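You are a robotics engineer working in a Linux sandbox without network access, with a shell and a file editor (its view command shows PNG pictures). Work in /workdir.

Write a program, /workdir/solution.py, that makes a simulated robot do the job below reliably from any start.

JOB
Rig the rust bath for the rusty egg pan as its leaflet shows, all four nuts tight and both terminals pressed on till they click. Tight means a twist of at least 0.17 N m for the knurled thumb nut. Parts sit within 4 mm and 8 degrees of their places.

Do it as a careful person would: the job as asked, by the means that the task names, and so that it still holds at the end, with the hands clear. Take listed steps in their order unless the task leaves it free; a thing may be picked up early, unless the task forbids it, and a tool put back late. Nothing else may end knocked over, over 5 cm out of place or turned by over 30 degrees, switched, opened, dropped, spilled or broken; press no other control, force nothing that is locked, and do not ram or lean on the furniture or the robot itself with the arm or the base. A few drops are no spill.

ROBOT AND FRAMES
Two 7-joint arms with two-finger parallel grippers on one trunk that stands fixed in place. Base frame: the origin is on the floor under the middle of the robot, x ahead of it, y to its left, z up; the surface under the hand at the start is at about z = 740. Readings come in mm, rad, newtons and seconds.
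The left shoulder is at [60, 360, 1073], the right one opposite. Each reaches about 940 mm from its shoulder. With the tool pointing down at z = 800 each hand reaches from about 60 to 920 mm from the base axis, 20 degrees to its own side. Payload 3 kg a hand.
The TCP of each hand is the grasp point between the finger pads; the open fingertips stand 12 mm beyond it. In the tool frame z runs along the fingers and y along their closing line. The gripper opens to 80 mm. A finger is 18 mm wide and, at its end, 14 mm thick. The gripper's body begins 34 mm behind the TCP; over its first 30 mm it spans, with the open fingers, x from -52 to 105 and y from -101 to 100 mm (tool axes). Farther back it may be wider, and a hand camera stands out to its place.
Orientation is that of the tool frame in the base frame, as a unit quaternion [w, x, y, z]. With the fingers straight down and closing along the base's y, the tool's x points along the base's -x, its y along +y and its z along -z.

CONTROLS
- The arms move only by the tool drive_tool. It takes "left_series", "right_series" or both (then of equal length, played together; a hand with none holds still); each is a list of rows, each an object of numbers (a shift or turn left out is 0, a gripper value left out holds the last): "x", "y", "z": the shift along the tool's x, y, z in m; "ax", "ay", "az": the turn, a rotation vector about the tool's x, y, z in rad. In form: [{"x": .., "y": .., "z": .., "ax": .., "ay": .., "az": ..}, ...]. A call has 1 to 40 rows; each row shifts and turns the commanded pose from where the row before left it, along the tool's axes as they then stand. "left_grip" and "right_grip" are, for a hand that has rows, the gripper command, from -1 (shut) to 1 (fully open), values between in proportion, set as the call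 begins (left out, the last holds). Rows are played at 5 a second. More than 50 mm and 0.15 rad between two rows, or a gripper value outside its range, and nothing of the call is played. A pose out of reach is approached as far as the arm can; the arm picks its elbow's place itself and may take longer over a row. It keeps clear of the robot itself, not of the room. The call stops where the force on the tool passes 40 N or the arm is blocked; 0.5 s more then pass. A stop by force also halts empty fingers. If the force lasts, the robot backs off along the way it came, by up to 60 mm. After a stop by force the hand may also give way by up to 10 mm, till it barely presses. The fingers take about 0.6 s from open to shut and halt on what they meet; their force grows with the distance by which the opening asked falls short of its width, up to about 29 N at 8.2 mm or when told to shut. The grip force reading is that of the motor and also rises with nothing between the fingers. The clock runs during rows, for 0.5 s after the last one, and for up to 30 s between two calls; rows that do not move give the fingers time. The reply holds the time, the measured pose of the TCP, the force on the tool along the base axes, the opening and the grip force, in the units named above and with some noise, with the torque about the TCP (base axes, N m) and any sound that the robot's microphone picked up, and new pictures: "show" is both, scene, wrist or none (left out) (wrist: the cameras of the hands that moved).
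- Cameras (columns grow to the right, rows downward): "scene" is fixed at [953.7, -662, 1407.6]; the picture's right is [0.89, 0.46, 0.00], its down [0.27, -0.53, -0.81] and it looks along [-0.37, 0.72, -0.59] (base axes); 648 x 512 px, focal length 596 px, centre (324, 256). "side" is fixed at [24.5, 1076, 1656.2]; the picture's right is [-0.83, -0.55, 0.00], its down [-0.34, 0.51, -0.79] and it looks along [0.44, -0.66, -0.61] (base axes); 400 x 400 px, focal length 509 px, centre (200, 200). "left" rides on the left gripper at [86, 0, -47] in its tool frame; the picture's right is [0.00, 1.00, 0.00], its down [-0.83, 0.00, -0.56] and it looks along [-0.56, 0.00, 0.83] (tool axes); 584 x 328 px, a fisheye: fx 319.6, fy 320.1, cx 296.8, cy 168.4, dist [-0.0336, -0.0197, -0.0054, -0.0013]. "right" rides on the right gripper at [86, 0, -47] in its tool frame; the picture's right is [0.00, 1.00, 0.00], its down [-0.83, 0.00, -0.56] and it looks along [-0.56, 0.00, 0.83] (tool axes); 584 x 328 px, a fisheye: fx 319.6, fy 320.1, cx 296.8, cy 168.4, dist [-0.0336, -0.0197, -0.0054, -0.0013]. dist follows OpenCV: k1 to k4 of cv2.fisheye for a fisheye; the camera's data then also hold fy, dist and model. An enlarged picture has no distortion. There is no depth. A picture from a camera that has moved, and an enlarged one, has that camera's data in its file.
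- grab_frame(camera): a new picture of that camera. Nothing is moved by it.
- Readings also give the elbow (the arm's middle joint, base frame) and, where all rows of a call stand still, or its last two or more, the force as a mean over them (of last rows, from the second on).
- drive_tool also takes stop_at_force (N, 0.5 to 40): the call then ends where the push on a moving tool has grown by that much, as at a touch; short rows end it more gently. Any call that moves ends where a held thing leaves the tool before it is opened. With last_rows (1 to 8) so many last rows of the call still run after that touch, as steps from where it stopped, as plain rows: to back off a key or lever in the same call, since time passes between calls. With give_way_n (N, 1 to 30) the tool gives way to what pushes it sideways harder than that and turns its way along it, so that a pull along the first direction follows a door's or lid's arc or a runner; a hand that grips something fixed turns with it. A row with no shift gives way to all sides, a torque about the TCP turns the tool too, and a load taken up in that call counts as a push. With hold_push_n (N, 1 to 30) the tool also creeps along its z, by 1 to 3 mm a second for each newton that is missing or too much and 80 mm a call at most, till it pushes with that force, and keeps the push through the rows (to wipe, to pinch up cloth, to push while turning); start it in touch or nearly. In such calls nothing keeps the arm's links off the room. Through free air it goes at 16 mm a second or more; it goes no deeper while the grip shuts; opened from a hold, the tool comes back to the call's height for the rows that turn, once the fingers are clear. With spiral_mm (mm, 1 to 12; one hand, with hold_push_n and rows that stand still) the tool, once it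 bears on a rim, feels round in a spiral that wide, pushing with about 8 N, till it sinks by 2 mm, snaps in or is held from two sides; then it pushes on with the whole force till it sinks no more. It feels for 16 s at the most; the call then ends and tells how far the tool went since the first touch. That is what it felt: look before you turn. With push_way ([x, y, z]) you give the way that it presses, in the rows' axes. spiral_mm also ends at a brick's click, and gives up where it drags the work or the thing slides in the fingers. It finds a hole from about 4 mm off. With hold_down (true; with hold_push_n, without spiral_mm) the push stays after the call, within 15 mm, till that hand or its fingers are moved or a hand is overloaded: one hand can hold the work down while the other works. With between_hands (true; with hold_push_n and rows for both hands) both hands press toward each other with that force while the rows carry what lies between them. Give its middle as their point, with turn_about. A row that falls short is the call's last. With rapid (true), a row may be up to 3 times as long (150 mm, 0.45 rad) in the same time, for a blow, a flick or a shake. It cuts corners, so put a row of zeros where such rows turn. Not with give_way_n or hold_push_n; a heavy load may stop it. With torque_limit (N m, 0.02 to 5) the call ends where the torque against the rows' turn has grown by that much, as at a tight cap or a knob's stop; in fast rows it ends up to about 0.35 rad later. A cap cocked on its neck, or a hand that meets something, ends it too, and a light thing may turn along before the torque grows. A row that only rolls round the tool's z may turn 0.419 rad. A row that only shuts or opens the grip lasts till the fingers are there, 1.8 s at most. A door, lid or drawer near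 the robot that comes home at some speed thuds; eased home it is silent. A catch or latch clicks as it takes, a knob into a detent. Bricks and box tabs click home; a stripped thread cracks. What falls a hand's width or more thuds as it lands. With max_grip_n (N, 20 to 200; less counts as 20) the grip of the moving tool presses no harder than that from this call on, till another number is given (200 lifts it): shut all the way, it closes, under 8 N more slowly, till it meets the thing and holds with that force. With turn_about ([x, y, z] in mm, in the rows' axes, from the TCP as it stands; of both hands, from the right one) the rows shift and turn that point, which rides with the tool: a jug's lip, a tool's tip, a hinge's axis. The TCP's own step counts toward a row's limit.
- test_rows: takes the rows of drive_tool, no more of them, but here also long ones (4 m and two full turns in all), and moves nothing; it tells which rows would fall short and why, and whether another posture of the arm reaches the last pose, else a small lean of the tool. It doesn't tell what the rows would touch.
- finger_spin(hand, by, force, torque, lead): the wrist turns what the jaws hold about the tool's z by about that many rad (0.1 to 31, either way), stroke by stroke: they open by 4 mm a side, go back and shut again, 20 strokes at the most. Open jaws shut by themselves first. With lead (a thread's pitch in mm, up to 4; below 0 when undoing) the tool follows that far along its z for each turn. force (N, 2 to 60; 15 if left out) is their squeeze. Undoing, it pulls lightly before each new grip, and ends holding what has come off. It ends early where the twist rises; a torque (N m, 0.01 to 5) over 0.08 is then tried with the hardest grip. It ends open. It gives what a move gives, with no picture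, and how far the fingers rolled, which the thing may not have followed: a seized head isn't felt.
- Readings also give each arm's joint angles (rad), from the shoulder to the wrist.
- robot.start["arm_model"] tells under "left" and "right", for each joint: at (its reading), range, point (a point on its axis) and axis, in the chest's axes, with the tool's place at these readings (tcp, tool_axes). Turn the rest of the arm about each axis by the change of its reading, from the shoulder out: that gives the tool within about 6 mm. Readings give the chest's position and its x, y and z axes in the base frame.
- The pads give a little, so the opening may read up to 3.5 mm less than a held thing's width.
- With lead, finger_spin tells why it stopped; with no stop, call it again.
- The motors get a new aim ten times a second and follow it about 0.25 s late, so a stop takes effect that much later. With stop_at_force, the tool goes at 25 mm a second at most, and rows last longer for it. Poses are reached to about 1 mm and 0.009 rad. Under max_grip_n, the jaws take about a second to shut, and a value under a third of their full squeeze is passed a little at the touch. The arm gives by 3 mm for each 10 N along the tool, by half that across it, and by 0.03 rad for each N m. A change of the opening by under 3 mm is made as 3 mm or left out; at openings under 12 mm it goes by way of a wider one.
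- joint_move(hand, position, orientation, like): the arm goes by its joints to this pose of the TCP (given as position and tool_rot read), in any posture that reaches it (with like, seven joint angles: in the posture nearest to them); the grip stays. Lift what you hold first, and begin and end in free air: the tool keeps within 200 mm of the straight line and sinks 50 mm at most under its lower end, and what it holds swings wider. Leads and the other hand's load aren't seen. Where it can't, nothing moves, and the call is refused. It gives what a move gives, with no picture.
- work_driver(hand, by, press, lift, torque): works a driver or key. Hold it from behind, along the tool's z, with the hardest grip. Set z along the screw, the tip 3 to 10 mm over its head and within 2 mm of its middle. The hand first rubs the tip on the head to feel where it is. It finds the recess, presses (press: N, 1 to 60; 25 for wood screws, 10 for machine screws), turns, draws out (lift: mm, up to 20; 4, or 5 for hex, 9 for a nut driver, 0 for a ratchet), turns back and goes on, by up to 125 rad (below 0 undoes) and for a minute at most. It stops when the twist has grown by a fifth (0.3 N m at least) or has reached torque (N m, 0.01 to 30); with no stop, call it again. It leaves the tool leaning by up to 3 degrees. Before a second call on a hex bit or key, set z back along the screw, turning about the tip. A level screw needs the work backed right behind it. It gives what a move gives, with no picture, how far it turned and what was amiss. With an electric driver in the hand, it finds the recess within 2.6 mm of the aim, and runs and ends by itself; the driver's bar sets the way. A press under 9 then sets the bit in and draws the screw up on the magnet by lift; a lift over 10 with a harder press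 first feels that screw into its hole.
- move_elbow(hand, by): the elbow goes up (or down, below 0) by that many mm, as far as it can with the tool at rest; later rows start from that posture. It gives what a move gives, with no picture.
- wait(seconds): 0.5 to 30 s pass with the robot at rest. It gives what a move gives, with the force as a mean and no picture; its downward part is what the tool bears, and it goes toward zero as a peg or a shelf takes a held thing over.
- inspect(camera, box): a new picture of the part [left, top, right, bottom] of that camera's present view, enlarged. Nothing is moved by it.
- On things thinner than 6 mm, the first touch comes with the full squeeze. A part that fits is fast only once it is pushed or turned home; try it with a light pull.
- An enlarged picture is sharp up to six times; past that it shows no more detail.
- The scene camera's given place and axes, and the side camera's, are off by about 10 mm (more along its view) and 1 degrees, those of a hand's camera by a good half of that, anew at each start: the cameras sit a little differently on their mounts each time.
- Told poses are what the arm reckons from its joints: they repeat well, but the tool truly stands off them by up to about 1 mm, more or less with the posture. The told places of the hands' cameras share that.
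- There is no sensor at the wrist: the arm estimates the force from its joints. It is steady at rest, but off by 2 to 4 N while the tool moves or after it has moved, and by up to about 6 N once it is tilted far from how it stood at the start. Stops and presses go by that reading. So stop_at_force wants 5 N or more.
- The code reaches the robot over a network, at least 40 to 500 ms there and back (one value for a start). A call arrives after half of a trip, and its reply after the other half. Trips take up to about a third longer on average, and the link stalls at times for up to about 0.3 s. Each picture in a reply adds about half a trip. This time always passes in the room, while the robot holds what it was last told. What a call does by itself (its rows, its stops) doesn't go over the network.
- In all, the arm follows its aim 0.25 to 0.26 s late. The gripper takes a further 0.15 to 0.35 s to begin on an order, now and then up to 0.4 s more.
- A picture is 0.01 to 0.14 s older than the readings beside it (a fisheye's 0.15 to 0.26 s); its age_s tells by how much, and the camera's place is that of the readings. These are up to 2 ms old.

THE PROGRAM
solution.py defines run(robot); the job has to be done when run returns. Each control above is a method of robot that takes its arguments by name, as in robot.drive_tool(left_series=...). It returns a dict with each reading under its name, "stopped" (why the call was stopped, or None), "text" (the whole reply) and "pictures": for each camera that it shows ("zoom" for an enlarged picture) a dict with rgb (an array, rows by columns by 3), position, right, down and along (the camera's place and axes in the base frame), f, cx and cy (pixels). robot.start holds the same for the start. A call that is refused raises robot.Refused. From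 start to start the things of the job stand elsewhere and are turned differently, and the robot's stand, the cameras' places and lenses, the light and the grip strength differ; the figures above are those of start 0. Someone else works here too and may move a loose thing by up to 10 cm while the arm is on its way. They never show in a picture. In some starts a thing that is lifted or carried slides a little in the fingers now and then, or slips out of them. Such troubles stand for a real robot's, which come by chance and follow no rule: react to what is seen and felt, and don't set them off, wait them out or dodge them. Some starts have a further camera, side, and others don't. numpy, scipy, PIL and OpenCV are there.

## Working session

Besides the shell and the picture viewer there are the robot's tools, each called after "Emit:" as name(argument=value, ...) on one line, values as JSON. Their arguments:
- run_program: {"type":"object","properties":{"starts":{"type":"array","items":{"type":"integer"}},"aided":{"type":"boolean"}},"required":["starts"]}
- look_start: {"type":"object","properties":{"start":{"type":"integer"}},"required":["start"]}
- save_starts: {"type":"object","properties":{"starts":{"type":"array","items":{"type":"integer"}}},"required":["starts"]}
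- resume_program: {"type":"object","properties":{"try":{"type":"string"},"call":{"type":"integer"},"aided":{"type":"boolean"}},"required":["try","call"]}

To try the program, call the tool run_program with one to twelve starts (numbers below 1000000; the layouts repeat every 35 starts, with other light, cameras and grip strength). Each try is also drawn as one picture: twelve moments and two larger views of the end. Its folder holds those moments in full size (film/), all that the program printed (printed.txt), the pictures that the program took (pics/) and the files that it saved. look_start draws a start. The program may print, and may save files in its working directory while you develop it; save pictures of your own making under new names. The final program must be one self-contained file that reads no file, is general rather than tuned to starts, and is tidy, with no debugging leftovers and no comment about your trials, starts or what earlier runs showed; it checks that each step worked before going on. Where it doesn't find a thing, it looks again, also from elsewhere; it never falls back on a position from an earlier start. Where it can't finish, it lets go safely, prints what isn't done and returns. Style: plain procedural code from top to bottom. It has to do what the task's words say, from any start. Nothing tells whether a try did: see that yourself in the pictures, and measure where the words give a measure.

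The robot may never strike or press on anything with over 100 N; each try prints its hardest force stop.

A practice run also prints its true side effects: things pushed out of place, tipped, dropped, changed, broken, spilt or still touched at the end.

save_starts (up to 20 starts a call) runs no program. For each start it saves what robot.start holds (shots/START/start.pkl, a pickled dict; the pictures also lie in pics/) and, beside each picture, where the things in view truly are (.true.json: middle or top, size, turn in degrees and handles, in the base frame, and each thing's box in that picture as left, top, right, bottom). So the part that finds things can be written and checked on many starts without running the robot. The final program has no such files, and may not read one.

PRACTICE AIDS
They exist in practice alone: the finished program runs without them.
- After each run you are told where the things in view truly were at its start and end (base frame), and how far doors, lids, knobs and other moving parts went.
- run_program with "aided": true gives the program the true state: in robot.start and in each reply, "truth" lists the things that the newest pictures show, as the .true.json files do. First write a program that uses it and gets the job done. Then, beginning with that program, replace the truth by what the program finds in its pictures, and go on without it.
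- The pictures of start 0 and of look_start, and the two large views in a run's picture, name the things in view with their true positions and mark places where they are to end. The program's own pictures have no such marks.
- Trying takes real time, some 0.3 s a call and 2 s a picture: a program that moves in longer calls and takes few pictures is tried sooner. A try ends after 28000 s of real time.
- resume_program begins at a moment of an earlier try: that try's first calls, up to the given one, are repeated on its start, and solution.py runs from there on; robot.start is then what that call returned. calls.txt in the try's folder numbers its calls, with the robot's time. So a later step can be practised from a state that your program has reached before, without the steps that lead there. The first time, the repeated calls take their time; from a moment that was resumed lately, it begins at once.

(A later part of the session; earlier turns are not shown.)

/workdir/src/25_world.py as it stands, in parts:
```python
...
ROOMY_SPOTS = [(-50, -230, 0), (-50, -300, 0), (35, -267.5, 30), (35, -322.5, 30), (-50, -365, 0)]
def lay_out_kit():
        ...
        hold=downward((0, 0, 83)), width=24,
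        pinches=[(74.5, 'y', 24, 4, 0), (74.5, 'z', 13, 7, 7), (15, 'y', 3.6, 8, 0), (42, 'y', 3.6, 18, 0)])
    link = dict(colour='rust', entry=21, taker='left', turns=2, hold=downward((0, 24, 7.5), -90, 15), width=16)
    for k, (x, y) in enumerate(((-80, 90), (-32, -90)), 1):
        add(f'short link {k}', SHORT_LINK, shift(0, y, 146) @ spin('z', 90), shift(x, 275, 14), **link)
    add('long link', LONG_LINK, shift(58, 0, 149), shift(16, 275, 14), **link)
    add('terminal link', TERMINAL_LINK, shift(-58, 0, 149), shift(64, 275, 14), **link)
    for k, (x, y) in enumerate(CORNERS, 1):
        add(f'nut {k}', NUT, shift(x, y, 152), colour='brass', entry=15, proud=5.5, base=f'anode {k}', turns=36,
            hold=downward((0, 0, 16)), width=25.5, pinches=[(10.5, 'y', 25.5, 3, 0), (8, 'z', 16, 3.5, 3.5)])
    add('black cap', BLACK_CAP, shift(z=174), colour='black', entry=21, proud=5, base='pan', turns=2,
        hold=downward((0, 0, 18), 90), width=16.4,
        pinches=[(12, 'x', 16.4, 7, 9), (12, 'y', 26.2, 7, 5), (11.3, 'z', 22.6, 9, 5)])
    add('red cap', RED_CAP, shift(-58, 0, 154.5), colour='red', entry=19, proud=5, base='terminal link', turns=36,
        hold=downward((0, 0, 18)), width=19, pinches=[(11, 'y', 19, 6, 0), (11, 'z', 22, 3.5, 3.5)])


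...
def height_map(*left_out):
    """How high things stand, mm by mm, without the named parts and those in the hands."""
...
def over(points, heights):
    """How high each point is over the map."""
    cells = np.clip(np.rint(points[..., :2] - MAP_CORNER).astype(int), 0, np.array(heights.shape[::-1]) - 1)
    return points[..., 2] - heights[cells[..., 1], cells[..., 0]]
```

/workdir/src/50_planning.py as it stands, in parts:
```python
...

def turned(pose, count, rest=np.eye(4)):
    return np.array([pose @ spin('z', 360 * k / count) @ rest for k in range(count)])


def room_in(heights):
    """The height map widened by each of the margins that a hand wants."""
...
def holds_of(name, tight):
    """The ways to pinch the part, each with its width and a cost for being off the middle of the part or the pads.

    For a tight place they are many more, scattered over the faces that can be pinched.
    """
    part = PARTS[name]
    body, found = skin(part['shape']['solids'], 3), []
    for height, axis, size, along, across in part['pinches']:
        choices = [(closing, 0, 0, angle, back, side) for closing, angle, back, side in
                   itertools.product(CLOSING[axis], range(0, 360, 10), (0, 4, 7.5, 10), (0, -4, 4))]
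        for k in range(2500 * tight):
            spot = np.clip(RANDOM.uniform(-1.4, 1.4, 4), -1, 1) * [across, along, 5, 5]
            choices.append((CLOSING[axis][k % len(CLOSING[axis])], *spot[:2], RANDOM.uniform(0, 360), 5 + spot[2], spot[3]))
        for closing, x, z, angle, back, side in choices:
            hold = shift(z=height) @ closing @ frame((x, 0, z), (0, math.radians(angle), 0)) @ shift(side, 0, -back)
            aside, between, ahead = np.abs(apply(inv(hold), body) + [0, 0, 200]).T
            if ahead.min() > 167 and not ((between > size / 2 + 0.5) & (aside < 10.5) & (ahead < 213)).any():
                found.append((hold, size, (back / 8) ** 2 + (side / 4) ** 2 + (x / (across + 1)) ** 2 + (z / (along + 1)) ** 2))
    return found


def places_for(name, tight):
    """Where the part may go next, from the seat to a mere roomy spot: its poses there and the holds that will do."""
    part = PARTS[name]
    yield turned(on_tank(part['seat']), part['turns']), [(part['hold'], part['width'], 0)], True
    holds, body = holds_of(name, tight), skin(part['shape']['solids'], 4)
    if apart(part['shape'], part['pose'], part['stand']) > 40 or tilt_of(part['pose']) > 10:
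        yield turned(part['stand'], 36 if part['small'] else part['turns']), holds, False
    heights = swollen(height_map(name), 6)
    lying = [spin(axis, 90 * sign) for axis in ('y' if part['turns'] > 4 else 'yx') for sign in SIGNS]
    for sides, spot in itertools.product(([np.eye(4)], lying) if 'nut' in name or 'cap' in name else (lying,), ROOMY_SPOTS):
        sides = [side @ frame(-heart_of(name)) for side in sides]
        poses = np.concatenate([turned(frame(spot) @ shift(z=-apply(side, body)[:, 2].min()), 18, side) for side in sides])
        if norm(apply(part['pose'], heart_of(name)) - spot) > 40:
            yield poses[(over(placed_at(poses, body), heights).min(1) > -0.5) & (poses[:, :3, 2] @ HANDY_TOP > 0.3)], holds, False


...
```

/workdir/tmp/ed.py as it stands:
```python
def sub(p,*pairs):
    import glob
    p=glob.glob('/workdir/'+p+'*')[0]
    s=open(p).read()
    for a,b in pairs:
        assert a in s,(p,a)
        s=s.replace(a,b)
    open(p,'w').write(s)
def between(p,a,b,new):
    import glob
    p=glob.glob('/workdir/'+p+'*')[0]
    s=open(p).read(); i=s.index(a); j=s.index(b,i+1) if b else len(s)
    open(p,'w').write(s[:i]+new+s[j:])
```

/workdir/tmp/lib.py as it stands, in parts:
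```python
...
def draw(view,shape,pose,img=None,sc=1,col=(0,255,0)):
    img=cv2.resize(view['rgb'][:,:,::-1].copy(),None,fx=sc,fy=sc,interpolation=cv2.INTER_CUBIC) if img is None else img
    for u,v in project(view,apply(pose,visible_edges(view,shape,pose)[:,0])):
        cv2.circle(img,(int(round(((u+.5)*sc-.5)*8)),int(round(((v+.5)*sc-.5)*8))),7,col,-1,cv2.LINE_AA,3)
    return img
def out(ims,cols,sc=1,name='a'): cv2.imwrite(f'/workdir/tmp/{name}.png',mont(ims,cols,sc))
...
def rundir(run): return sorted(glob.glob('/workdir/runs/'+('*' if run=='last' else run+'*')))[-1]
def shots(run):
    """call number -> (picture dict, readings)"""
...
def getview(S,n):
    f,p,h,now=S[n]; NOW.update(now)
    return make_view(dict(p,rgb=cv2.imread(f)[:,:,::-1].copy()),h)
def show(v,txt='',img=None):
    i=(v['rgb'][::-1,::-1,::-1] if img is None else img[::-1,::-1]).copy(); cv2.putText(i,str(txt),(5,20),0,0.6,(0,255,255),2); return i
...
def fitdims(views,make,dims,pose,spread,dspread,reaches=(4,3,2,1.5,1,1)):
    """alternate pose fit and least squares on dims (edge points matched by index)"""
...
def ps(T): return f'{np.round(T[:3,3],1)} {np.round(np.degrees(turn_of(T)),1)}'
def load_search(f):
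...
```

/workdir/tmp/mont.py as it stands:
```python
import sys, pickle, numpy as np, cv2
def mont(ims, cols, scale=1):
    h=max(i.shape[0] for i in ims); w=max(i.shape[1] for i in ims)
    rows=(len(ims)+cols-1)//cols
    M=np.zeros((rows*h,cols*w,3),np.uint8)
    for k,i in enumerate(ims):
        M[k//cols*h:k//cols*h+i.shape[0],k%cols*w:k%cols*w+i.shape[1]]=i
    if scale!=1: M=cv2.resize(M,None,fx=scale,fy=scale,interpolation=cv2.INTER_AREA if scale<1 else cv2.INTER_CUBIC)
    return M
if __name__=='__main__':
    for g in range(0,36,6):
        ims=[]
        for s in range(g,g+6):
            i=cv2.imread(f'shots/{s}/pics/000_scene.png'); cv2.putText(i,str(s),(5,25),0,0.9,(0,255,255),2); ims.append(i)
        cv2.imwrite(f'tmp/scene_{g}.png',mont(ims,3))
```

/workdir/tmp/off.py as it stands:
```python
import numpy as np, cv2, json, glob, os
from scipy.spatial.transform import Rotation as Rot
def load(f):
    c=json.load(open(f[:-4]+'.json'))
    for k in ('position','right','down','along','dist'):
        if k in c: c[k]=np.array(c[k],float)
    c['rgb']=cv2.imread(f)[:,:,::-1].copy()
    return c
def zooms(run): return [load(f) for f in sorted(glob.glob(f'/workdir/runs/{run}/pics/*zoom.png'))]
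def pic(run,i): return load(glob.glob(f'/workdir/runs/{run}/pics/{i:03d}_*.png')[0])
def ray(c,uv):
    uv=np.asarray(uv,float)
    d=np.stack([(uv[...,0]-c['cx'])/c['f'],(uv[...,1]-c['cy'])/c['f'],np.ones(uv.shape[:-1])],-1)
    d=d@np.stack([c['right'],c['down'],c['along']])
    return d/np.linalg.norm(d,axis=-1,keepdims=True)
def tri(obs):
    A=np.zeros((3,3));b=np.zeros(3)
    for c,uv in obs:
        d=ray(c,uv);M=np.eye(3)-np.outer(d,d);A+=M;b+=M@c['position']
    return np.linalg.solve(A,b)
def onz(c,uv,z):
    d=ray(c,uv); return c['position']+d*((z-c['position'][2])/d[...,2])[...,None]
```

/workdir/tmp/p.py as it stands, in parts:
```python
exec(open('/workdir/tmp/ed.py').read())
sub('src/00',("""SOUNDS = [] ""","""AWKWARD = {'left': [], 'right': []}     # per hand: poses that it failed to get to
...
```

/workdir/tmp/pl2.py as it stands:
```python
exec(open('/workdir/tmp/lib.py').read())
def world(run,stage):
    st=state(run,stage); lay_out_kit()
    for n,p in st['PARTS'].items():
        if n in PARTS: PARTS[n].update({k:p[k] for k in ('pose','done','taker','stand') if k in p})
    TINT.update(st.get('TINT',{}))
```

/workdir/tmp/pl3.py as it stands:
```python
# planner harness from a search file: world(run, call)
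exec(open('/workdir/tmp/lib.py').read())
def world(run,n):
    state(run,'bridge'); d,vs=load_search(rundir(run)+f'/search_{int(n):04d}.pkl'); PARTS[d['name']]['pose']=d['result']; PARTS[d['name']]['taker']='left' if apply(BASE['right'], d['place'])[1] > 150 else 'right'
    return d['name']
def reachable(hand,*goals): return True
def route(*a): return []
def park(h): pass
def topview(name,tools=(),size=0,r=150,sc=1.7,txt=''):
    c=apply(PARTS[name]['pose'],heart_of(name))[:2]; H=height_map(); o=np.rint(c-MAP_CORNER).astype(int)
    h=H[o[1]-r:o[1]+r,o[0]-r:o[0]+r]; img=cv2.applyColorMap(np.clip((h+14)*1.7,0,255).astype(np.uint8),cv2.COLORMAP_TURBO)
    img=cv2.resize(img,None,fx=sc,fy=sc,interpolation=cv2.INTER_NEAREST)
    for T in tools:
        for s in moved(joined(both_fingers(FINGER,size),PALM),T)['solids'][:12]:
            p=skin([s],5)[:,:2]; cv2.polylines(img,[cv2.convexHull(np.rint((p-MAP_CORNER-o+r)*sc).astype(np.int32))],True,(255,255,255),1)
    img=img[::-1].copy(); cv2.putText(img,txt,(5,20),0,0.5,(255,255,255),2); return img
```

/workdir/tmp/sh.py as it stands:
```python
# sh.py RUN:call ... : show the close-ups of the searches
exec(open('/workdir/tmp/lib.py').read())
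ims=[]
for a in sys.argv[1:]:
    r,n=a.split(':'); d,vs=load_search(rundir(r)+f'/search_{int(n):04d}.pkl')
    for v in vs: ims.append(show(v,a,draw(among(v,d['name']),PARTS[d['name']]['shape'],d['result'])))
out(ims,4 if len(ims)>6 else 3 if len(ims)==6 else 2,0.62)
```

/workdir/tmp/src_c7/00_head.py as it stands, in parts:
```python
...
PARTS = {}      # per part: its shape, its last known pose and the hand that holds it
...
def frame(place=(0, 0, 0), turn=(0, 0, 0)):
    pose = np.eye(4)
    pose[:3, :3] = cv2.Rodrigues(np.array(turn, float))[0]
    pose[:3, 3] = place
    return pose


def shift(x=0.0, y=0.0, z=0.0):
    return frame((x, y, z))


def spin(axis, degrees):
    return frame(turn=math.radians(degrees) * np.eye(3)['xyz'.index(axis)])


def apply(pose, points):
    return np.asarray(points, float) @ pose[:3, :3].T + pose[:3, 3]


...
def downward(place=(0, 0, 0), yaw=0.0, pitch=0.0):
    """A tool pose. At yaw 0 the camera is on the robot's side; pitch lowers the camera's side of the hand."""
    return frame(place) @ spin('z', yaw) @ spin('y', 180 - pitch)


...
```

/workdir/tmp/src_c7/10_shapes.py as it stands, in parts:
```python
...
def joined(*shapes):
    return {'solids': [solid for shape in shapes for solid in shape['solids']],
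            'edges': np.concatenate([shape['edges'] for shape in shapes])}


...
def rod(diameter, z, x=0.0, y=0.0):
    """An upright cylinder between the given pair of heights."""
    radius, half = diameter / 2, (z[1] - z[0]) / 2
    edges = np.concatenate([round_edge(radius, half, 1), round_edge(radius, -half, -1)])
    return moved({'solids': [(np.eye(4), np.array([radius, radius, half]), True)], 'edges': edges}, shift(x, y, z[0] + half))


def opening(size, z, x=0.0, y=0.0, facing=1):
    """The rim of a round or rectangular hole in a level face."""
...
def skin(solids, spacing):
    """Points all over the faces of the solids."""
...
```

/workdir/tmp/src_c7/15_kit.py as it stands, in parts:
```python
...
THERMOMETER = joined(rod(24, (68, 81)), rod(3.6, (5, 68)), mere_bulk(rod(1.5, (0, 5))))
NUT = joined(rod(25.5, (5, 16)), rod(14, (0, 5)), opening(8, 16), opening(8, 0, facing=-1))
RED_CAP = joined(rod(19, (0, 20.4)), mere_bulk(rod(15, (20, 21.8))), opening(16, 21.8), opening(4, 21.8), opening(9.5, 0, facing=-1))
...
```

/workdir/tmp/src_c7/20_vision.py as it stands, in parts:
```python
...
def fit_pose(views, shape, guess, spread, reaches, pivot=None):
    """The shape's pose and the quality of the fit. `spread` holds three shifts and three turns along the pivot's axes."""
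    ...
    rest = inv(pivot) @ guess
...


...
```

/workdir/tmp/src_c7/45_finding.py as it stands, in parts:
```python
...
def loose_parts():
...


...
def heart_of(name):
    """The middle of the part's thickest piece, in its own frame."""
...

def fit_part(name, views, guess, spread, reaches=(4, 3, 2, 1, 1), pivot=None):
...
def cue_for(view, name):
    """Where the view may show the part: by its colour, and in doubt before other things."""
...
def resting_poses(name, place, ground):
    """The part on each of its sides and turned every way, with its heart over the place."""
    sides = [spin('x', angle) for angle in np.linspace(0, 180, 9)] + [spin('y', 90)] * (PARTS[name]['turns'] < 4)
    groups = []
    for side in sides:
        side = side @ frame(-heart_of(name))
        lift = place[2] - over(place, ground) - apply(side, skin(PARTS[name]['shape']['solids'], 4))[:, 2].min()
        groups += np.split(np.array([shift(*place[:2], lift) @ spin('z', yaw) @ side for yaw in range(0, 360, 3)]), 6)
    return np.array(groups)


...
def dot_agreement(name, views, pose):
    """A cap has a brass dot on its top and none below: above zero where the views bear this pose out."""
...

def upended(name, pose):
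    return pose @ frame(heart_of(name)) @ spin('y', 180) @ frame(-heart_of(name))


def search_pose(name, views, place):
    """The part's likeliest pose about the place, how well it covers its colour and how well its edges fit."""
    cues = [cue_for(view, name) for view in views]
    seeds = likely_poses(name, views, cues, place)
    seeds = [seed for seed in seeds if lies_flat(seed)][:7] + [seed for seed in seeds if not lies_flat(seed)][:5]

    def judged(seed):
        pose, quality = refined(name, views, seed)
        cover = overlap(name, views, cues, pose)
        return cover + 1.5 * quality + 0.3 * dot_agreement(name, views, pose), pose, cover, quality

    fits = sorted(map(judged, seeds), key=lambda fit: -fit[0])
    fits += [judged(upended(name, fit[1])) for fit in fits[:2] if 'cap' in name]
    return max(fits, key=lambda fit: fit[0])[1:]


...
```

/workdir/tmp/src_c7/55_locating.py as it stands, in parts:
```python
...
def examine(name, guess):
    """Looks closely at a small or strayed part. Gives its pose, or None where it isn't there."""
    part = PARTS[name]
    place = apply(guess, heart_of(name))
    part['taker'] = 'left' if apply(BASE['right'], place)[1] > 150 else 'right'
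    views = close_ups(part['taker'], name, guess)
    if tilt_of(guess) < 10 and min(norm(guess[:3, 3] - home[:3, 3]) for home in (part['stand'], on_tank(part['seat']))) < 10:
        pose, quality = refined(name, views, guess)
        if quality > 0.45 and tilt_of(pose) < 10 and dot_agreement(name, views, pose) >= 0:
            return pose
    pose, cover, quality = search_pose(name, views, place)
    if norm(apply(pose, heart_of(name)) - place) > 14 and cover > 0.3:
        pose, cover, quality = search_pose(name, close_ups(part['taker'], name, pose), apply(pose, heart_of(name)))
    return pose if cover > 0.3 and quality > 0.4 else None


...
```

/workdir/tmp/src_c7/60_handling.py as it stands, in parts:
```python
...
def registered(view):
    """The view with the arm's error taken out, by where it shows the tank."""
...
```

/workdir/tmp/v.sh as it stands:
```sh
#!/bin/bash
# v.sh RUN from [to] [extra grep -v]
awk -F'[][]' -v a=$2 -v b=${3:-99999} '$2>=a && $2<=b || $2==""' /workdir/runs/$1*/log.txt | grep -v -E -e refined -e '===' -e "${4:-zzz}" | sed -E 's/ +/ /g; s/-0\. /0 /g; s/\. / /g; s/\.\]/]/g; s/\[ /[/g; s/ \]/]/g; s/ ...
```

View /workdir/tmp/a.png

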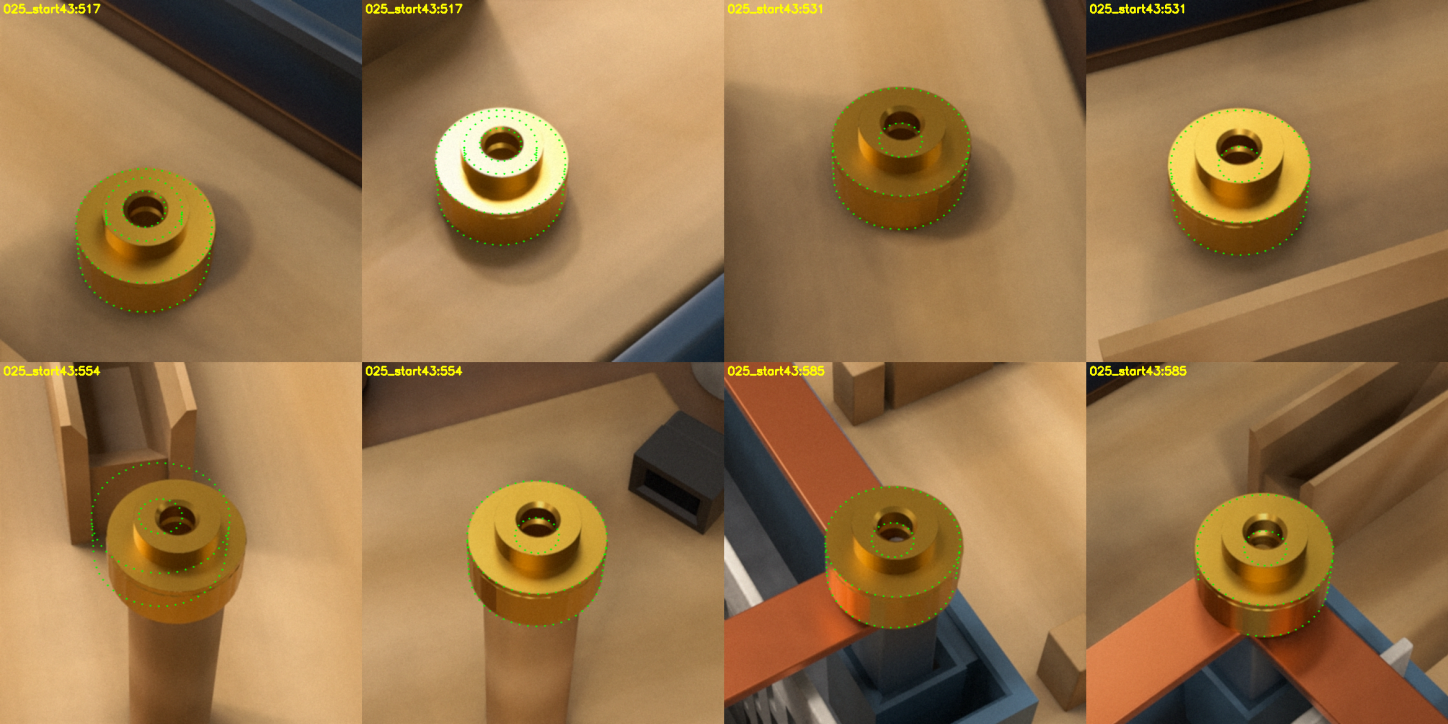

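```bash
cd /workdir && cat > tmp/t1.py <<'E'
exec(open('/workdir/tmp/lib.py').read())
mk=lambda d,h,dc,hc,o: joined(rod(d,(5,5+h)),rod(dc,(5-hc,5)),opening(o,5+h),opening(o,5-hc,facing=-1))
ims=[]
for n in (517,531,585):
    d,vs=load_search(rundir('025_start43')+f'/search_{n:04d}.pkl'); T=d['result']
    if T[2,2]>0: T=upended('nut 1',T)
    T,dm=fitdims(vs,mk,(25.5,11,14,4.2,8),T,(1,1,1,0,0,0),(.5,.5,.5,.5,.5),(2,1.5,1,1,.7,.7)); print(dm,ps(T),fit_pose(vs,mk(*dm),T,(1,1,1,0,0,0),(1,1))[1])
    ims+=[show(v,n,draw(v,mk(*dm),T))[150:-100,100:-150].copy() for v in vs]
d,vs=load_search(rundir('025_start43')+f'/search_0554.pkl')
ims+=[show(v,'',cv2.cvtColor((cue_for(v,'nut 1')*255).astype(np.uint8),cv2.COLOR_GRAY2BGR))[150:-100,100:-150].copy() for v in vs]
v=vs[0]; rgb=2*np.log(v['smooth'])-v['tint']
for p in ((584-330,584-250),(584-280,584-390),(584-100,584-400),(584-280,584-500)): print(p,rgb[p[1],p[0]],v['rgb'][p[1],p[0]])
out(ims,4,1)
E
python3 tmp/t1.py
```

```text
[26.14 10.82 15.15  3.77  7.31] [ 203.8 -206.3   15.7] [-165.4   70.9    0. ] 0.7011322116193933
[26.03 10.92 15.02  4.06  6.78] [ 204.3 -209.6   16.1] [-172.4   51.9   -0. ] 0.8584593622758572
[26.01 11.17 15.16  4.03  6.78] [ 56.6 -89.6 167.7] [113.9 139.4   0. ] 0.8586409486358364
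(254, 334) [-0.21 -0.3  -0.99] [154 110  36]
(304, 194) [-0.25 -0.54 -1.87] [147  86  12]
(484, 184) [0.14 0.18 0.27] [220 178 128]
(304, 84) [-0.63 -0.82 -1.13] [102  65  31]
```

View /workdir/tmp/a.png

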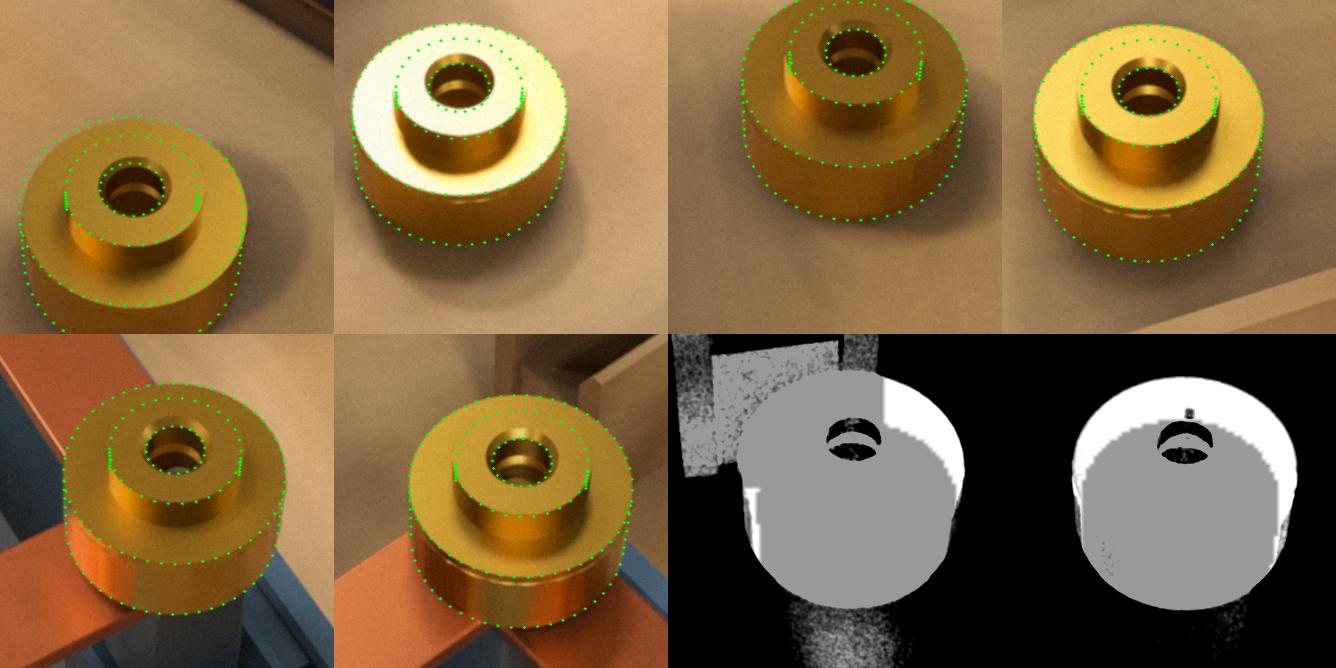

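```bash
cd /workdir && cat > tmp/t1.py <<'E'
exec(open('/workdir/tmp/pl2.py').read())
import re
mk=lambda d,h,dc,hc,o: joined(rod(d,(hc,hc+h)),rod(dc,(0,hc)),opening(o,hc+h),opening(o,0,facing=-1))
for r in ('025_start35','025_start36','025_start42','025_start44'):
    S=shots(r); world(r,'redcap'); ns=sorted(S)[-2:]
    vs=[registered(getview(S,n)) for n in ns]
    for k in range(1,5):
        name=f'nut {k}'; o=[]
        for sh in (NUT,mk(26,11,15,4,8),mk(26,11,15,4,9)):
            PARTS[name]['shape']=sh
            T,q=fit_part(name,vs,PARTS[name]['seat'],(1.5,1.5,1,.02,.02,.02)); o.append(f'{T[2,3]:.1f} q{q:.2f}')
        print(r,k,o)
    if r=='025_start44': out([show(v) for v in vs],2,1)
E
python3 tmp/t1.py
```

```text
025_start35 1 ['151.6 q0.78', '152.4 q0.80', '152.4 q0.72']
025_start35 2 ['151.7 q0.73', '152.4 q0.73', '152.4 q0.65']
025_start35 3 ['152.1 q0.66', '152.5 q0.81', '152.5 q0.69']
025_start35 4 ['152.3 q0.66', '152.9 q0.82', '152.9 q0.69']
025_start36 1 ['152.2 q0.57', '152.3 q0.67', '152.3 q0.67']
025_start36 2 ['152.0 q0.55', '152.3 q0.50', '152.3 q0.50']
025_start36 3 ['151.9 q0.55', '152.6 q0.58', '152.6 q0.57']
025_start36 4 ['152.1 q0.49', '152.5 q0.67', '152.5 q0.62']
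025_start42 1 ['151.6 q0.64', '152.2 q0.61', '152.2 q0.61']
025_start42 2 ['152.0 q0.67', '152.7 q0.64', '152.7 q0.60']
025_start42 3 ['151.8 q0.49', '152.2 q0.66', '152.2 q0.56']
025_start42 4 ['152.6 q0.50', '152.9 q0.64', '152.9 q0.57']
025_start44 1 ['152.1 q0.80', '152.8 q0.77', '152.8 q0.73']
025_start44 2 ['152.0 q0.77', '152.6 q0.79', '152.6 q0.72']
025_start44 3 ['152.3 q0.73', '153.0 q0.83', '153.1 q0.70']
025_start44 4 ['152.0 q0.67', '152.8 q0.85', '152.8 q0.71']
```

View /workdir/tmp/a.png

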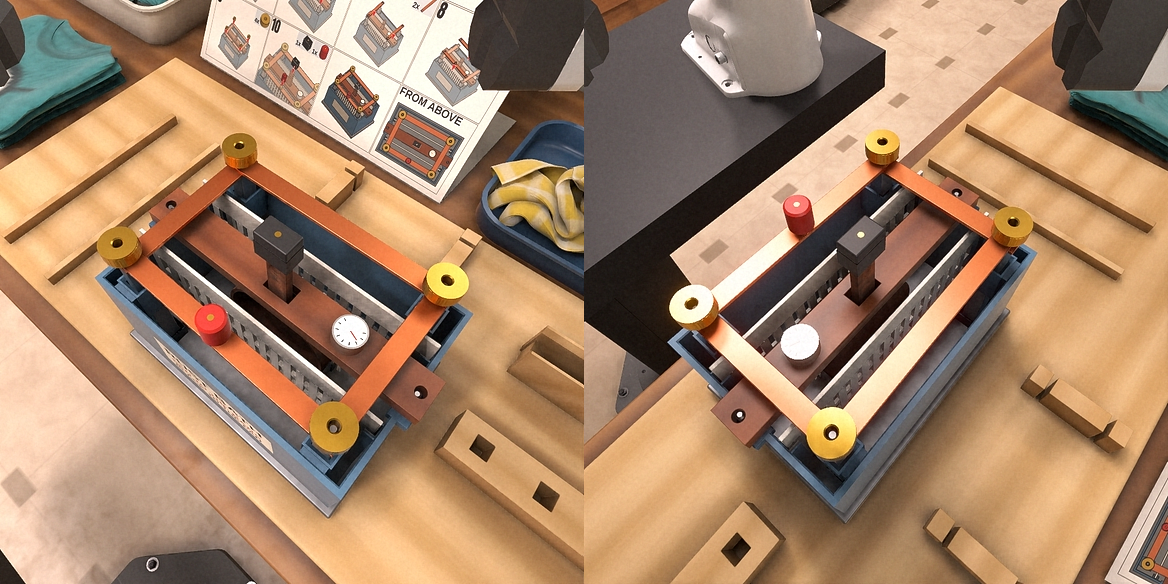

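```bash
cd /workdir
cat > tmp/e.py <<'E'
exec(open('/workdir/tmp/ed.py').read())
sub('src/15',("NUT = joined(rod(25.5, (5, 16)), rod(14, (0, 5)), opening(8, 16), opening(8, 0, facing=-1))","NUT = joined(rod(26, (4, 15)), rod(15, (0, 4)), opening(7.7, 15), opening(7.7, 0, facing=-1))"))
sub('src/25',("NUT, shift(x, y, 152),","NUT, shift(x, y, 152.5),"),("hold=downward((0, 0, 16)), width=25.5, pinches=[(10.5, 'y', 25.5, 3, 0), (8, 'z', 16, 3.5, 3.5)]","hold=downward((0, 0, 15.5)), width=25.5, pinches=[(9.5, 'y', 25.6, 3, 0), (7.5, 'z', 15, 3.5, 3.5)]"))
sub('src/45',("""    for side in sides:
        side = side @ frame(-heart_of(name))
        lift = place[2] - over(place, ground) - apply(side, skin(PARTS[name]['shape']['solids'], 4))[:, 2].min()
""","""    for side, level in itertools.product(sides, {0, round(place[2] - over(place, ground))}):
        side = side @ frame(-heart_of(name))
        lift = level - apply(side, skin(PARTS[name]['shape']['solids'], 4))[:, 2].min()
"""),
("""def upended(name, pose):""","""def unrest(name, pose):
    \"\"\"By how many mm, beyond doubt, the part would hover or be sunk into what it lies on.\"\"\"
    points = apply(pose, skin([solid for solid in PARTS[name]['shape']['solids'] if solid[1].min() > 1.9], 3))
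    gaps = over(points, height_map(name, *loose_parts()))
    return max(0, gaps.min() - 2, -np.median(gaps[points[:, 2] < points[:, 2].min() + 1]) - 2)


def upended(name, pose):"""),
("return cover + 1.5 * quality + 0.3 * dot_agreement(name, views, pose), pose, cover, quality","return cover + 1.5 * quality + 0.3 * dot_agreement(name, views, pose) - 0.15 * min(unrest(name, pose), 3), pose, cover, quality"),
("for fit in fits[:2] if 'cap' in name]","for fit in fits[:2] if 'cap' in name or 'nut' in name]"))
sub('src/55',("dot_agreement(name, views, pose) >= 0:","dot_agreement(name, views, pose) >= 0 and not unrest(name, pose):"))
sub('src/50',("""    for sides, spot in itertools.product(([np.eye(4)], lying) if 'nut' in name or 'cap' in name else (lying,), ROOMY_SPOTS):
""","""    rests = [(lying, spot) for spot in ROOMY_SPOTS]
    if 'nut' in name or 'cap' in name:
        rests = [([np.eye(4)], spot) for spot in ROOMY_SPOTS] + rests + [(lying, part['stand'][:3, 3])]
    for sides, spot in rests:
"""),
("(between > size / 2 + 0.5)","(between > size / 2 + 0.6)"))
E
python3 tmp/e.py; cat > tmp/s3.py <<'E'
exec(open('/workdir/tmp/lib.py').read())
import re
ims=[]; qs=[]
fs=[f for f in sorted(glob.glob('/workdir/runs/*/search_*.pkl')) if re.search(sys.argv[1],f)]
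for f in fs:
    d,vs=load_search(f); name=d['name']
    if len(sys.argv)>2 and not re.search(sys.argv[2],name): continue
    t=time.time(); T,c,q=search_pose(name,vs,d['place']); R=d['result']
    same=norm(apply(T,heart_of(name))-apply(R,heart_of(name)))<2 and T[:3,2]@R[:3,2]>0.99
    u=unrest(name,T); ok=c>.3 and q>.4
    if same and ok: qs.append((round(q,2),round(c,2)))
    if (not same or u>0) and (ok or same):
        print(f[14:-4],name,'same' if same else 'DIFF',f'c {c:.2f} q {q:.2f} u {u:.1f}',np.round(apply(T,heart_of(name)),1),np.round(T[:3,2],2),'was',np.round(apply(R,heart_of(name))),np.round(R[:3,2],2),f'{time.time()-t:.1f}s',flush=True)
        if not same: ims+=[show(v,f[-8:-4],draw(v,PARTS[name]['shape'],T))[110:-110,110:-110].copy() for v in vs]
print(len(qs),'same; lowest',sorted(qs)[:6])
if ims: out(ims[:24],6,.6)
E
cat tmp/mc1.txt; timeout 560 python3 tmp/s3.py '025_start(43|38)'
```

```text
NONE [140. 107.] [0.99 0.13 0.  ] [553.   8.]
drag [ -30. -146.] [0.79 0.61 0.  ] [417. 102.]
drag [  -6. -154.] [0. 0. 1.] [456. 137.]
025_start38/search_0242 thermometer DIFF c 0.56 q 0.61 u 0.0 [ 241.9 -390.1   11.5] [0.99 0.16 0.  ] was [ 244. -396.    1.] [ 0.99  0.15 -0.  ] 2.6s
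025_start38/search_0253 thermometer DIFF c 0.46 q 0.48 u 0.0 [ 242.4 -391.8   11. ] [0.99 0.14 0.  ] was [ 245. -396.    3.] [0.99 0.15 0.  ] 2.7s
025_start38/search_0289 thermometer DIFF c 0.55 q 0.61 u 0.0 [ 242.5 -389.9   11.5] [0.99 0.16 0.  ] was [ 244. -393.   20.] [0.94 0.02 0.35] 2.7s
025_start38/search_0296 thermometer DIFF c 0.48 q 0.78 u 0.0 [ 241.9 -389.8   11.1] [0.99 0.16 0.  ] was [ 242. -389.   10.] [ 0.9   0.21 -0.37] 2.8s
025_start38/search_0362 thermometer DIFF c 0.48 q 0.43 u 0.0 [ 242.5 -392.2   10.9] [ 0.99  0.13 -0.  ] was [ 244. -396.    3.] [ 0.99  0.15 -0.  ] 2.3s
025_start38/search_0373 thermometer DIFF c 0.47 q 0.48 u 0.0 [ 242.3 -391.9   10.9] [0.99 0.14 0.  ] was [ 242. -393.    8.] [0.99 0.15 0.  ] 2.7s
025_start38/search_0382 thermometer DIFF c 0.47 q 0.85 u 0.0 [ 241.9 -390.    11.4] [0.99 0.16 0.  ] was [ 240. -394.   20.] [ 0.92 -0.03  0.39] 2.7s
025_start38/search_0426 thermometer DIFF c 0.47 q 0.48 u 0.0 [ 242.3 -392.9   11.8] [0.99 0.11 0.  ] was [ 244. -396.    2.] [ 0.99  0.16 -0.  ] 2.7s
025_start38/search_0437 thermometer DIFF c 0.49 q 0.45 u 0.0 [ 242.2 -392.9   11.6] [ 0.99  0.11 -0.  ] was [ 244. -396.    1.] [ 0.99  0.15 -0.  ] 2.7s
025_start38/search_0448 thermometer DIFF c 0.57 q 0.71 u 0.0 [ 242.2 -389.9   10.9] [0.99 0.16 0.  ] was [ 245. -396.    1.] [ 0.99  0.14 -0.  ] 2.7s
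025_start38/search_0495 thermometer DIFF c 0.49 q 0.57 u 0.0 [ 242.5 -392.1   10.6] [ 0.99  0.13 -0.  ] was [ 244. -396.    1.] [ 0.99  0.15 -0.  ] 2.7s
025_start43/search_0531 nut 3 DIFF c 0.90 q 0.82 u 0.0 [ 204.2 -209.6    5.6] [ 0. -0. -1.] was [ 204. -210.    5.] [-0. -0.  1.] 2.7s
025_start43/search_0554 nut 3 DIFF c 0.60 q 0.82 u 0.0 [ 140.6 -334.5   76.9] [ 0.  0. -1.] was [ 138. -333.   80.] [ 0. -0.  1.] 2.7s
025_start43/search_0585 nut 3 DIFF c 0.56 q 0.83 u 0.0 [ 56.6 -89.6 157.2] [-0. -0. -1.] was [ 56. -90. 156.] [-0. -0.  1.] 3.1s
10 same; lowest [(0.74, np.float64(0.6)), (0.75, np.float64(0.92)), (0.77, np.float64(0.89)), (0.89, np.float64(0.9)), (0.89, np.float64(0.9)), (0.9, np.float64(0.9))]
```

```bash
cd /workdir && cat > tmp/e.py <<'E'
exec(open('/workdir/tmp/ed.py').read())
sub('src/45',("""    return max(fits, key=lambda fit: fit[0])[1:]
""","""    best = max(fits, key=lambda fit: fit[0])
    fits = [best] + [judged(frame(nudge) @ best[1]) for nudge in 2.5 * turned(np.eye(4), 5)[:, :3, 0]]
    return max(fits, key=lambda fit: fit[0])[1:]
"""))
sub('src/50',("""def turned(pose, count, rest=np.eye(4)):
    return np.array([pose @ spin('z', 360 * k / count) @ rest for k in range(count)])


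""",""))
sub('src/00',("""def apply(pose, points):""","""def turned(pose, count, rest=np.eye(4)):
    return np.array([pose @ spin('z', 360 * k / count) @ rest for k in range(count)])


def apply(pose, points):"""))
E
python3 tmp/e.py; timeout 560 python3 tmp/s3.py '025_start(38)'; cat tmp/mc1.txt
```

```text
025_start38/search_0242 thermometer DIFF c 0.52 q 0.72 u 0.0 [ 242.1 -389.6   10.1] [ 0.99  0.16 -0.  ] was [ 244. -396.    1.] [ 0.99  0.15 -0.  ] 3.3s
025_start38/search_0253 thermometer DIFF c 0.54 q 0.74 u 0.0 [ 242.1 -389.9   11.3] [0.99 0.16 0.  ] was [ 245. -396.    3.] [0.99 0.15 0.  ] 3.5s
025_start38/search_0289 thermometer DIFF c 0.55 q 0.61 u 0.0 [ 242.5 -389.9   11.5] [0.99 0.16 0.  ] was [ 244. -393.   20.] [0.94 0.02 0.35] 3.4s
025_start38/search_0296 thermometer DIFF c 0.48 q 0.78 u 0.0 [ 241.9 -389.8   11.1] [0.99 0.16 0.  ] was [ 242. -389.   10.] [ 0.9   0.21 -0.37] 3.4s
025_start38/search_0362 thermometer DIFF c 0.55 q 0.61 u 0.0 [ 242.3 -389.8   10.1] [0.99 0.15 0.  ] was [ 244. -396.    3.] [ 0.99  0.15 -0.  ] 3.2s
025_start38/search_0373 thermometer DIFF c 0.53 q 0.72 u 0.0 [ 242.  -390.2   11.3] [0.99 0.16 0.  ] was [ 242. -393.    8.] [0.99 0.15 0.  ] 3.3s
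025_start38/search_0382 thermometer DIFF c 0.47 q 0.85 u 0.0 [ 241.9 -390.    11.4] [0.99 0.16 0.  ] was [ 240. -394.   20.] [ 0.92 -0.03  0.39] 3.3s
025_start38/search_0426 thermometer DIFF c 0.57 q 0.70 u 0.0 [ 242.2 -389.8   11.1] [ 0.99  0.16 -0.  ] was [ 244. -396.    2.] [ 0.99  0.16 -0.  ] 3.2s
025_start38/search_0437 thermometer DIFF c 0.57 q 0.67 u 0.0 [ 242.1 -390.    10.7] [ 0.99  0.16 -0.  ] was [ 244. -396.    1.] [ 0.99  0.15 -0.  ] 3.2s
025_start38/search_0448 thermometer DIFF c 0.57 q 0.73 u 0.0 [ 242.2 -389.9   10.8] [ 0.99  0.16 -0.  ] was [ 245. -396.    1.] [ 0.99  0.14 -0.  ] 3.2s
025_start38/search_0459 thermometer DIFF c 0.55 q 0.66 u 0.0 [ 242.1 -390.1   10.6] [0.99 0.15 0.  ] was [ 238. -391.   10.] [-0.36  0.93  0.  ] 3.2s
025_start38/search_0495 thermometer DIFF c 0.56 q 0.73 u 0.0 [ 242.1 -390.1   11.1] [ 0.99  0.16 -0.  ] was [ 244. -396.    1.] [ 0.99  0.15 -0.  ] 3.3s
0 same; lowest []
NONE [140. 107.] [0.99 0.13 0.  ] [553.   8.]
drag [ -30. -146.] [0.79 0.61 0.  ] [417. 102.]
drag [  -6. -154.] [0. 0. 1.] [456. 137.]
drag [  -7. -199.] [0. 0. 1.] [389. 119.]
drag [  -7. -154.] [0. 0. 1.] [405.  55.]
drag [111. -42.] [0.78 0.62 0.  ] [471.  18.]
nut 1 Counter({'easy': 111, 'drag': 5, 'tight': 3, 'NONE': 1})
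```

```bash
cd /workdir && grep -h -E 'force on the tool passed|leant|blocked|N;' runs/025_*/log.txt | sed -E 's/^\[[0-9]+\]//' | cut -c1-220 | sort | uniq -c | sort -rn | head -20; grep -n -E 'leant|passed|blocked' runs/025_*/log.txt | cut -c1-100 | head -40
```

```text
      1    > drive_tool stopped in row 2 (right hand): the force on the tool passed its limit at 50 N (the readings are from after the stop); the commanded pose is now the measured one
      1    > drive_tool stopped in row 2 (right hand): the force on the tool passed its limit at 48 N (the readings are from after the stop); the commanded pose is now the measured one
      1    > drive_tool stopped in row 1 (right hand): the force on the tool passed its limit at 50 N (the readings are from after the stop); the commanded pose is now the measured one
runs/025_start38/log.txt:37:[121]   > drive_tool stopped in row 1 (right hand): the force on the too
runs/025_start39/log.txt:57:[170]   > drive_tool stopped in row 2 (right hand): the force on the too
runs/025_start39/log.txt:61:[179]   > drive_tool stopped in row 2 (right hand): the force on the too
```

```bash
cd /workdir && W=230 tmp/v.sh 025_start38 104 140; python3 tmp/tx.py 025_start38 112 126 | cut -c1-260; echo; W=230 tmp/v.sh 025_start39 150 200; grep -l leant runs/025*/* 2>/dev/null
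```

```text
[107] gauge: anode 1 q=0.70 [58.6 89.9 12.7] [-0.1 -0.1 0.2] d=[-0.6 -0.1 0.4] [0 0.1 0] [0 -0.8 -0.3] [0 0 0] [0 0.3 0.5] [0 0 0]
[107] let go anode 1 [58.6 90.6 13] [-0.1 -0.1 0.1] lean 0 w 13.9 F [-0.8, -2.6, 4.0]
[111] fasten: anode 1 q=0.70 [57.8 90.1 13.3] [0 0.1 -0.1] d=[-0.2 0.1 -0.7] [0 0.1 -0.1] [0 -0.7 0.1] [0 0 -0] [0 0.3 0.5] [0 0 0]
[111] --- advance anode 2 t 176.2
[116] check_rack: anode 2 q=0.62 [35.7 -239.9 0] [0 -0.3 0.1] d=[0.7 0.1 0] [0 -0.3 0.1]
[119] grasp: anode 2 q=0.62 [36 -240.2 0] [-0.1 -0.4 0.2] d=[0.3 -0.3 0] [-0.1 -0.1 0.1]
[121] > stopped in row 1 (right hand): the force on the tool passed its limit at 50 N (the readings are from after the stop); the commanded pose is now the measured one
[125] gauge: anode 2 q=0.70 [-61 90.2 132.8] [0.2 0.6 0.4] d=[-0.1 0.1 0.6] [0 0.6 0] [0.1 0 0.4] [0 0 0.1] [0.3 -0.2 0.3] [0 0 0.1]
[130] gauge: anode 2 q=0.87 [-58 89.8 13.4] [-0.1 -0.3 0.2] d=[0.4 -0.1 -0.1] [0 -0.1 0] [0 -0.1 0] [0 0 0] [0.1 -0.1 0.1] [0 0 0.1]
[130] let go anode 2 [-58 89.9 13.3] [-0.1 -0.3 0.2] lean 1 w 13.8 F [3.3, -2.2, 4.7]
[134] fasten: anode 2 q=0.62 [-58.1 89.8 13.5] [0 0 0] d=[-0.1 -0.2 -0.5] [0 0 0] [-0.1 0 0.4] [0 0 0] [0.3 -0.2 0.2] [0 0 0.1]
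[134] --- advance anode 3 t 210.8
[137] check_rack: anode 3 q=0.69 [35.1 -295 0] [0 -0.1 0] d=[0.1 0 0] [0 -0.1 0]
[140] grasp: anode 3 q=0.84 [35.2 -294.7 0] [0.1 -0.2 -0.1] d=[0.1 0.3 0] [0.1 0 -0.1]
112 test_r {} None None every row is in reach
113 drive_ {'left_grip': 1.0} [405.8, 377.1, 1135.1] [405.8, -68.4, 1134.7] 
114 test_r {} None None every row is in reach
115 drive_ {'right_grip': 1.0} [405.7, 376.9, 1135.3] [527.1, -86.2, 972.9] 
117 drive_ {'right_grip': -0.15} [405.7, 376.8, 1135.3] [545.3, -85.6, 929.9] 
118 drive_ {} [405.6, 376.8, 1135.3] [544.7, -85.8, 913.0] 
120 drive_ {'stop_at_force': 10} [405.7, 376.8, 1135.3] [545.7, -85.2, 878.1] 
121 drive_ {'right_grip': -1.0} [405.6, 376.8, 1135.3] [545.7, -85.3, 878.6] stopped in row 1 (right hand): the force on the tool passed its limit at 50 N (the readings are from after the stop); the commanded pose is now the measured one
122 drive_ {} [405.7, 376.8, 1135.2] [545.8, -85.5, 923.3] 
123 drive_ {} [405.6, 376.9, 1135.3] [450.8, 244.4, 1011.7] 
126 drive_ {} [405.5, 376.9, 1135.3] [452.1, 244.3, 1007.7] 

[151] > stopped in row 22 (right hand): touch
[153] gauge: anode 2 q=0.43 [-57.2 90.3 42.5] [-0.2 0 -0.1] d=[-0.2 0.1 0] [0 -0.1 0] [0.1 0.2 0] [0 0 -0] [-0.7 -0.1 -0.1] [0 0 0]
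[156] gauge: anode 2 q=0.57 [-57.4 90 126.7] [-0.1 0.4 0] d=[-0.3 0.2 0.6] [-0.1 0.4 0] [-0.1 -0.1 0.1] [0 0 0.1] [-0.9 -0.2 0.3] [0 0 -0]
[158] > stopped in row 23 (right hand): touch
[160] gauge: anode 2 q=0.51 [-58.3 90.3 42.3] [0.4 0.2 -0.1] d=[-0.1 -0.2 0] [0 0.2 0] [0.2 0 0.2] [0 0 -0] [-0.7 -0.2 0] [0 0 0]
[165] follow_tank [0 0 0] [0 0 0]
[168] gauge: anode 2 q=0.30 [-57 93.2 143.5] [0.3 -0.1 0.7] d=[-1.4 0 0.5] [-0.1 0.5 0] [-0.1 0.7 0.6] [0 0 0] [-0.7 0 0.4] [0 0 -0.1]
[170] > stopped in row 2 (right hand): the force on the tool passed its limit at 48 N (the readings are from after the stop); the commanded pose is now the measured one
[172] gauge: anode 2 q=0.29 [-53.8 94.1 136.4] [0.8 -1.4 0.5] d=[-0.1 -0.1 0.4] [0 -0.7 0] [0.1 0.4 -0.1] [0 0 0] [-0.9 -0.1 0.4] [0 0 -0.1]
[175] gauge: anode 2 q=0.29 [-53.6 94.1 136] [0.6 -2 0.7] d=[0.9 0 0.5] [0.1 -0.4 0] [-0.1 0 0.1] [0 0 0] [-0.8 -0.1 0.3] [0 0 -0.1]
[178] gauge: anode 2 q=0.37 [-53.6 93.1 136.4] [0.5 -1.7 0] d=[0.7 -0.1 -0.1] [0.1 -0.8 0] [-0.1 0.3 0.3] [0 0 0.1] [-0.7 0 0.3] [0 0 -0.1]
[179] > stopped in row 2 (right hand): the force on the tool passed its limit at 50 N (the readings are from after the stop); the commanded pose is now the measured one
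[179] TROUBLE the right hand was stopped on its way
[181] > heard: thud, thud
[181] --- advance anode 2 t 259.2
[184] check_rack: anode 2 q=0.17 [34.6 -240.3 0] [0.2 -0.3 0] d=[-0.4 -0.3 0] [0.2 -0.3 0]
[192] search: anode 2 cover=0.18 q=0.21 heart=[29.1 -225.8 79.6] axis=[-0.42 0.57 0.71] from=[34 -240 66]
```

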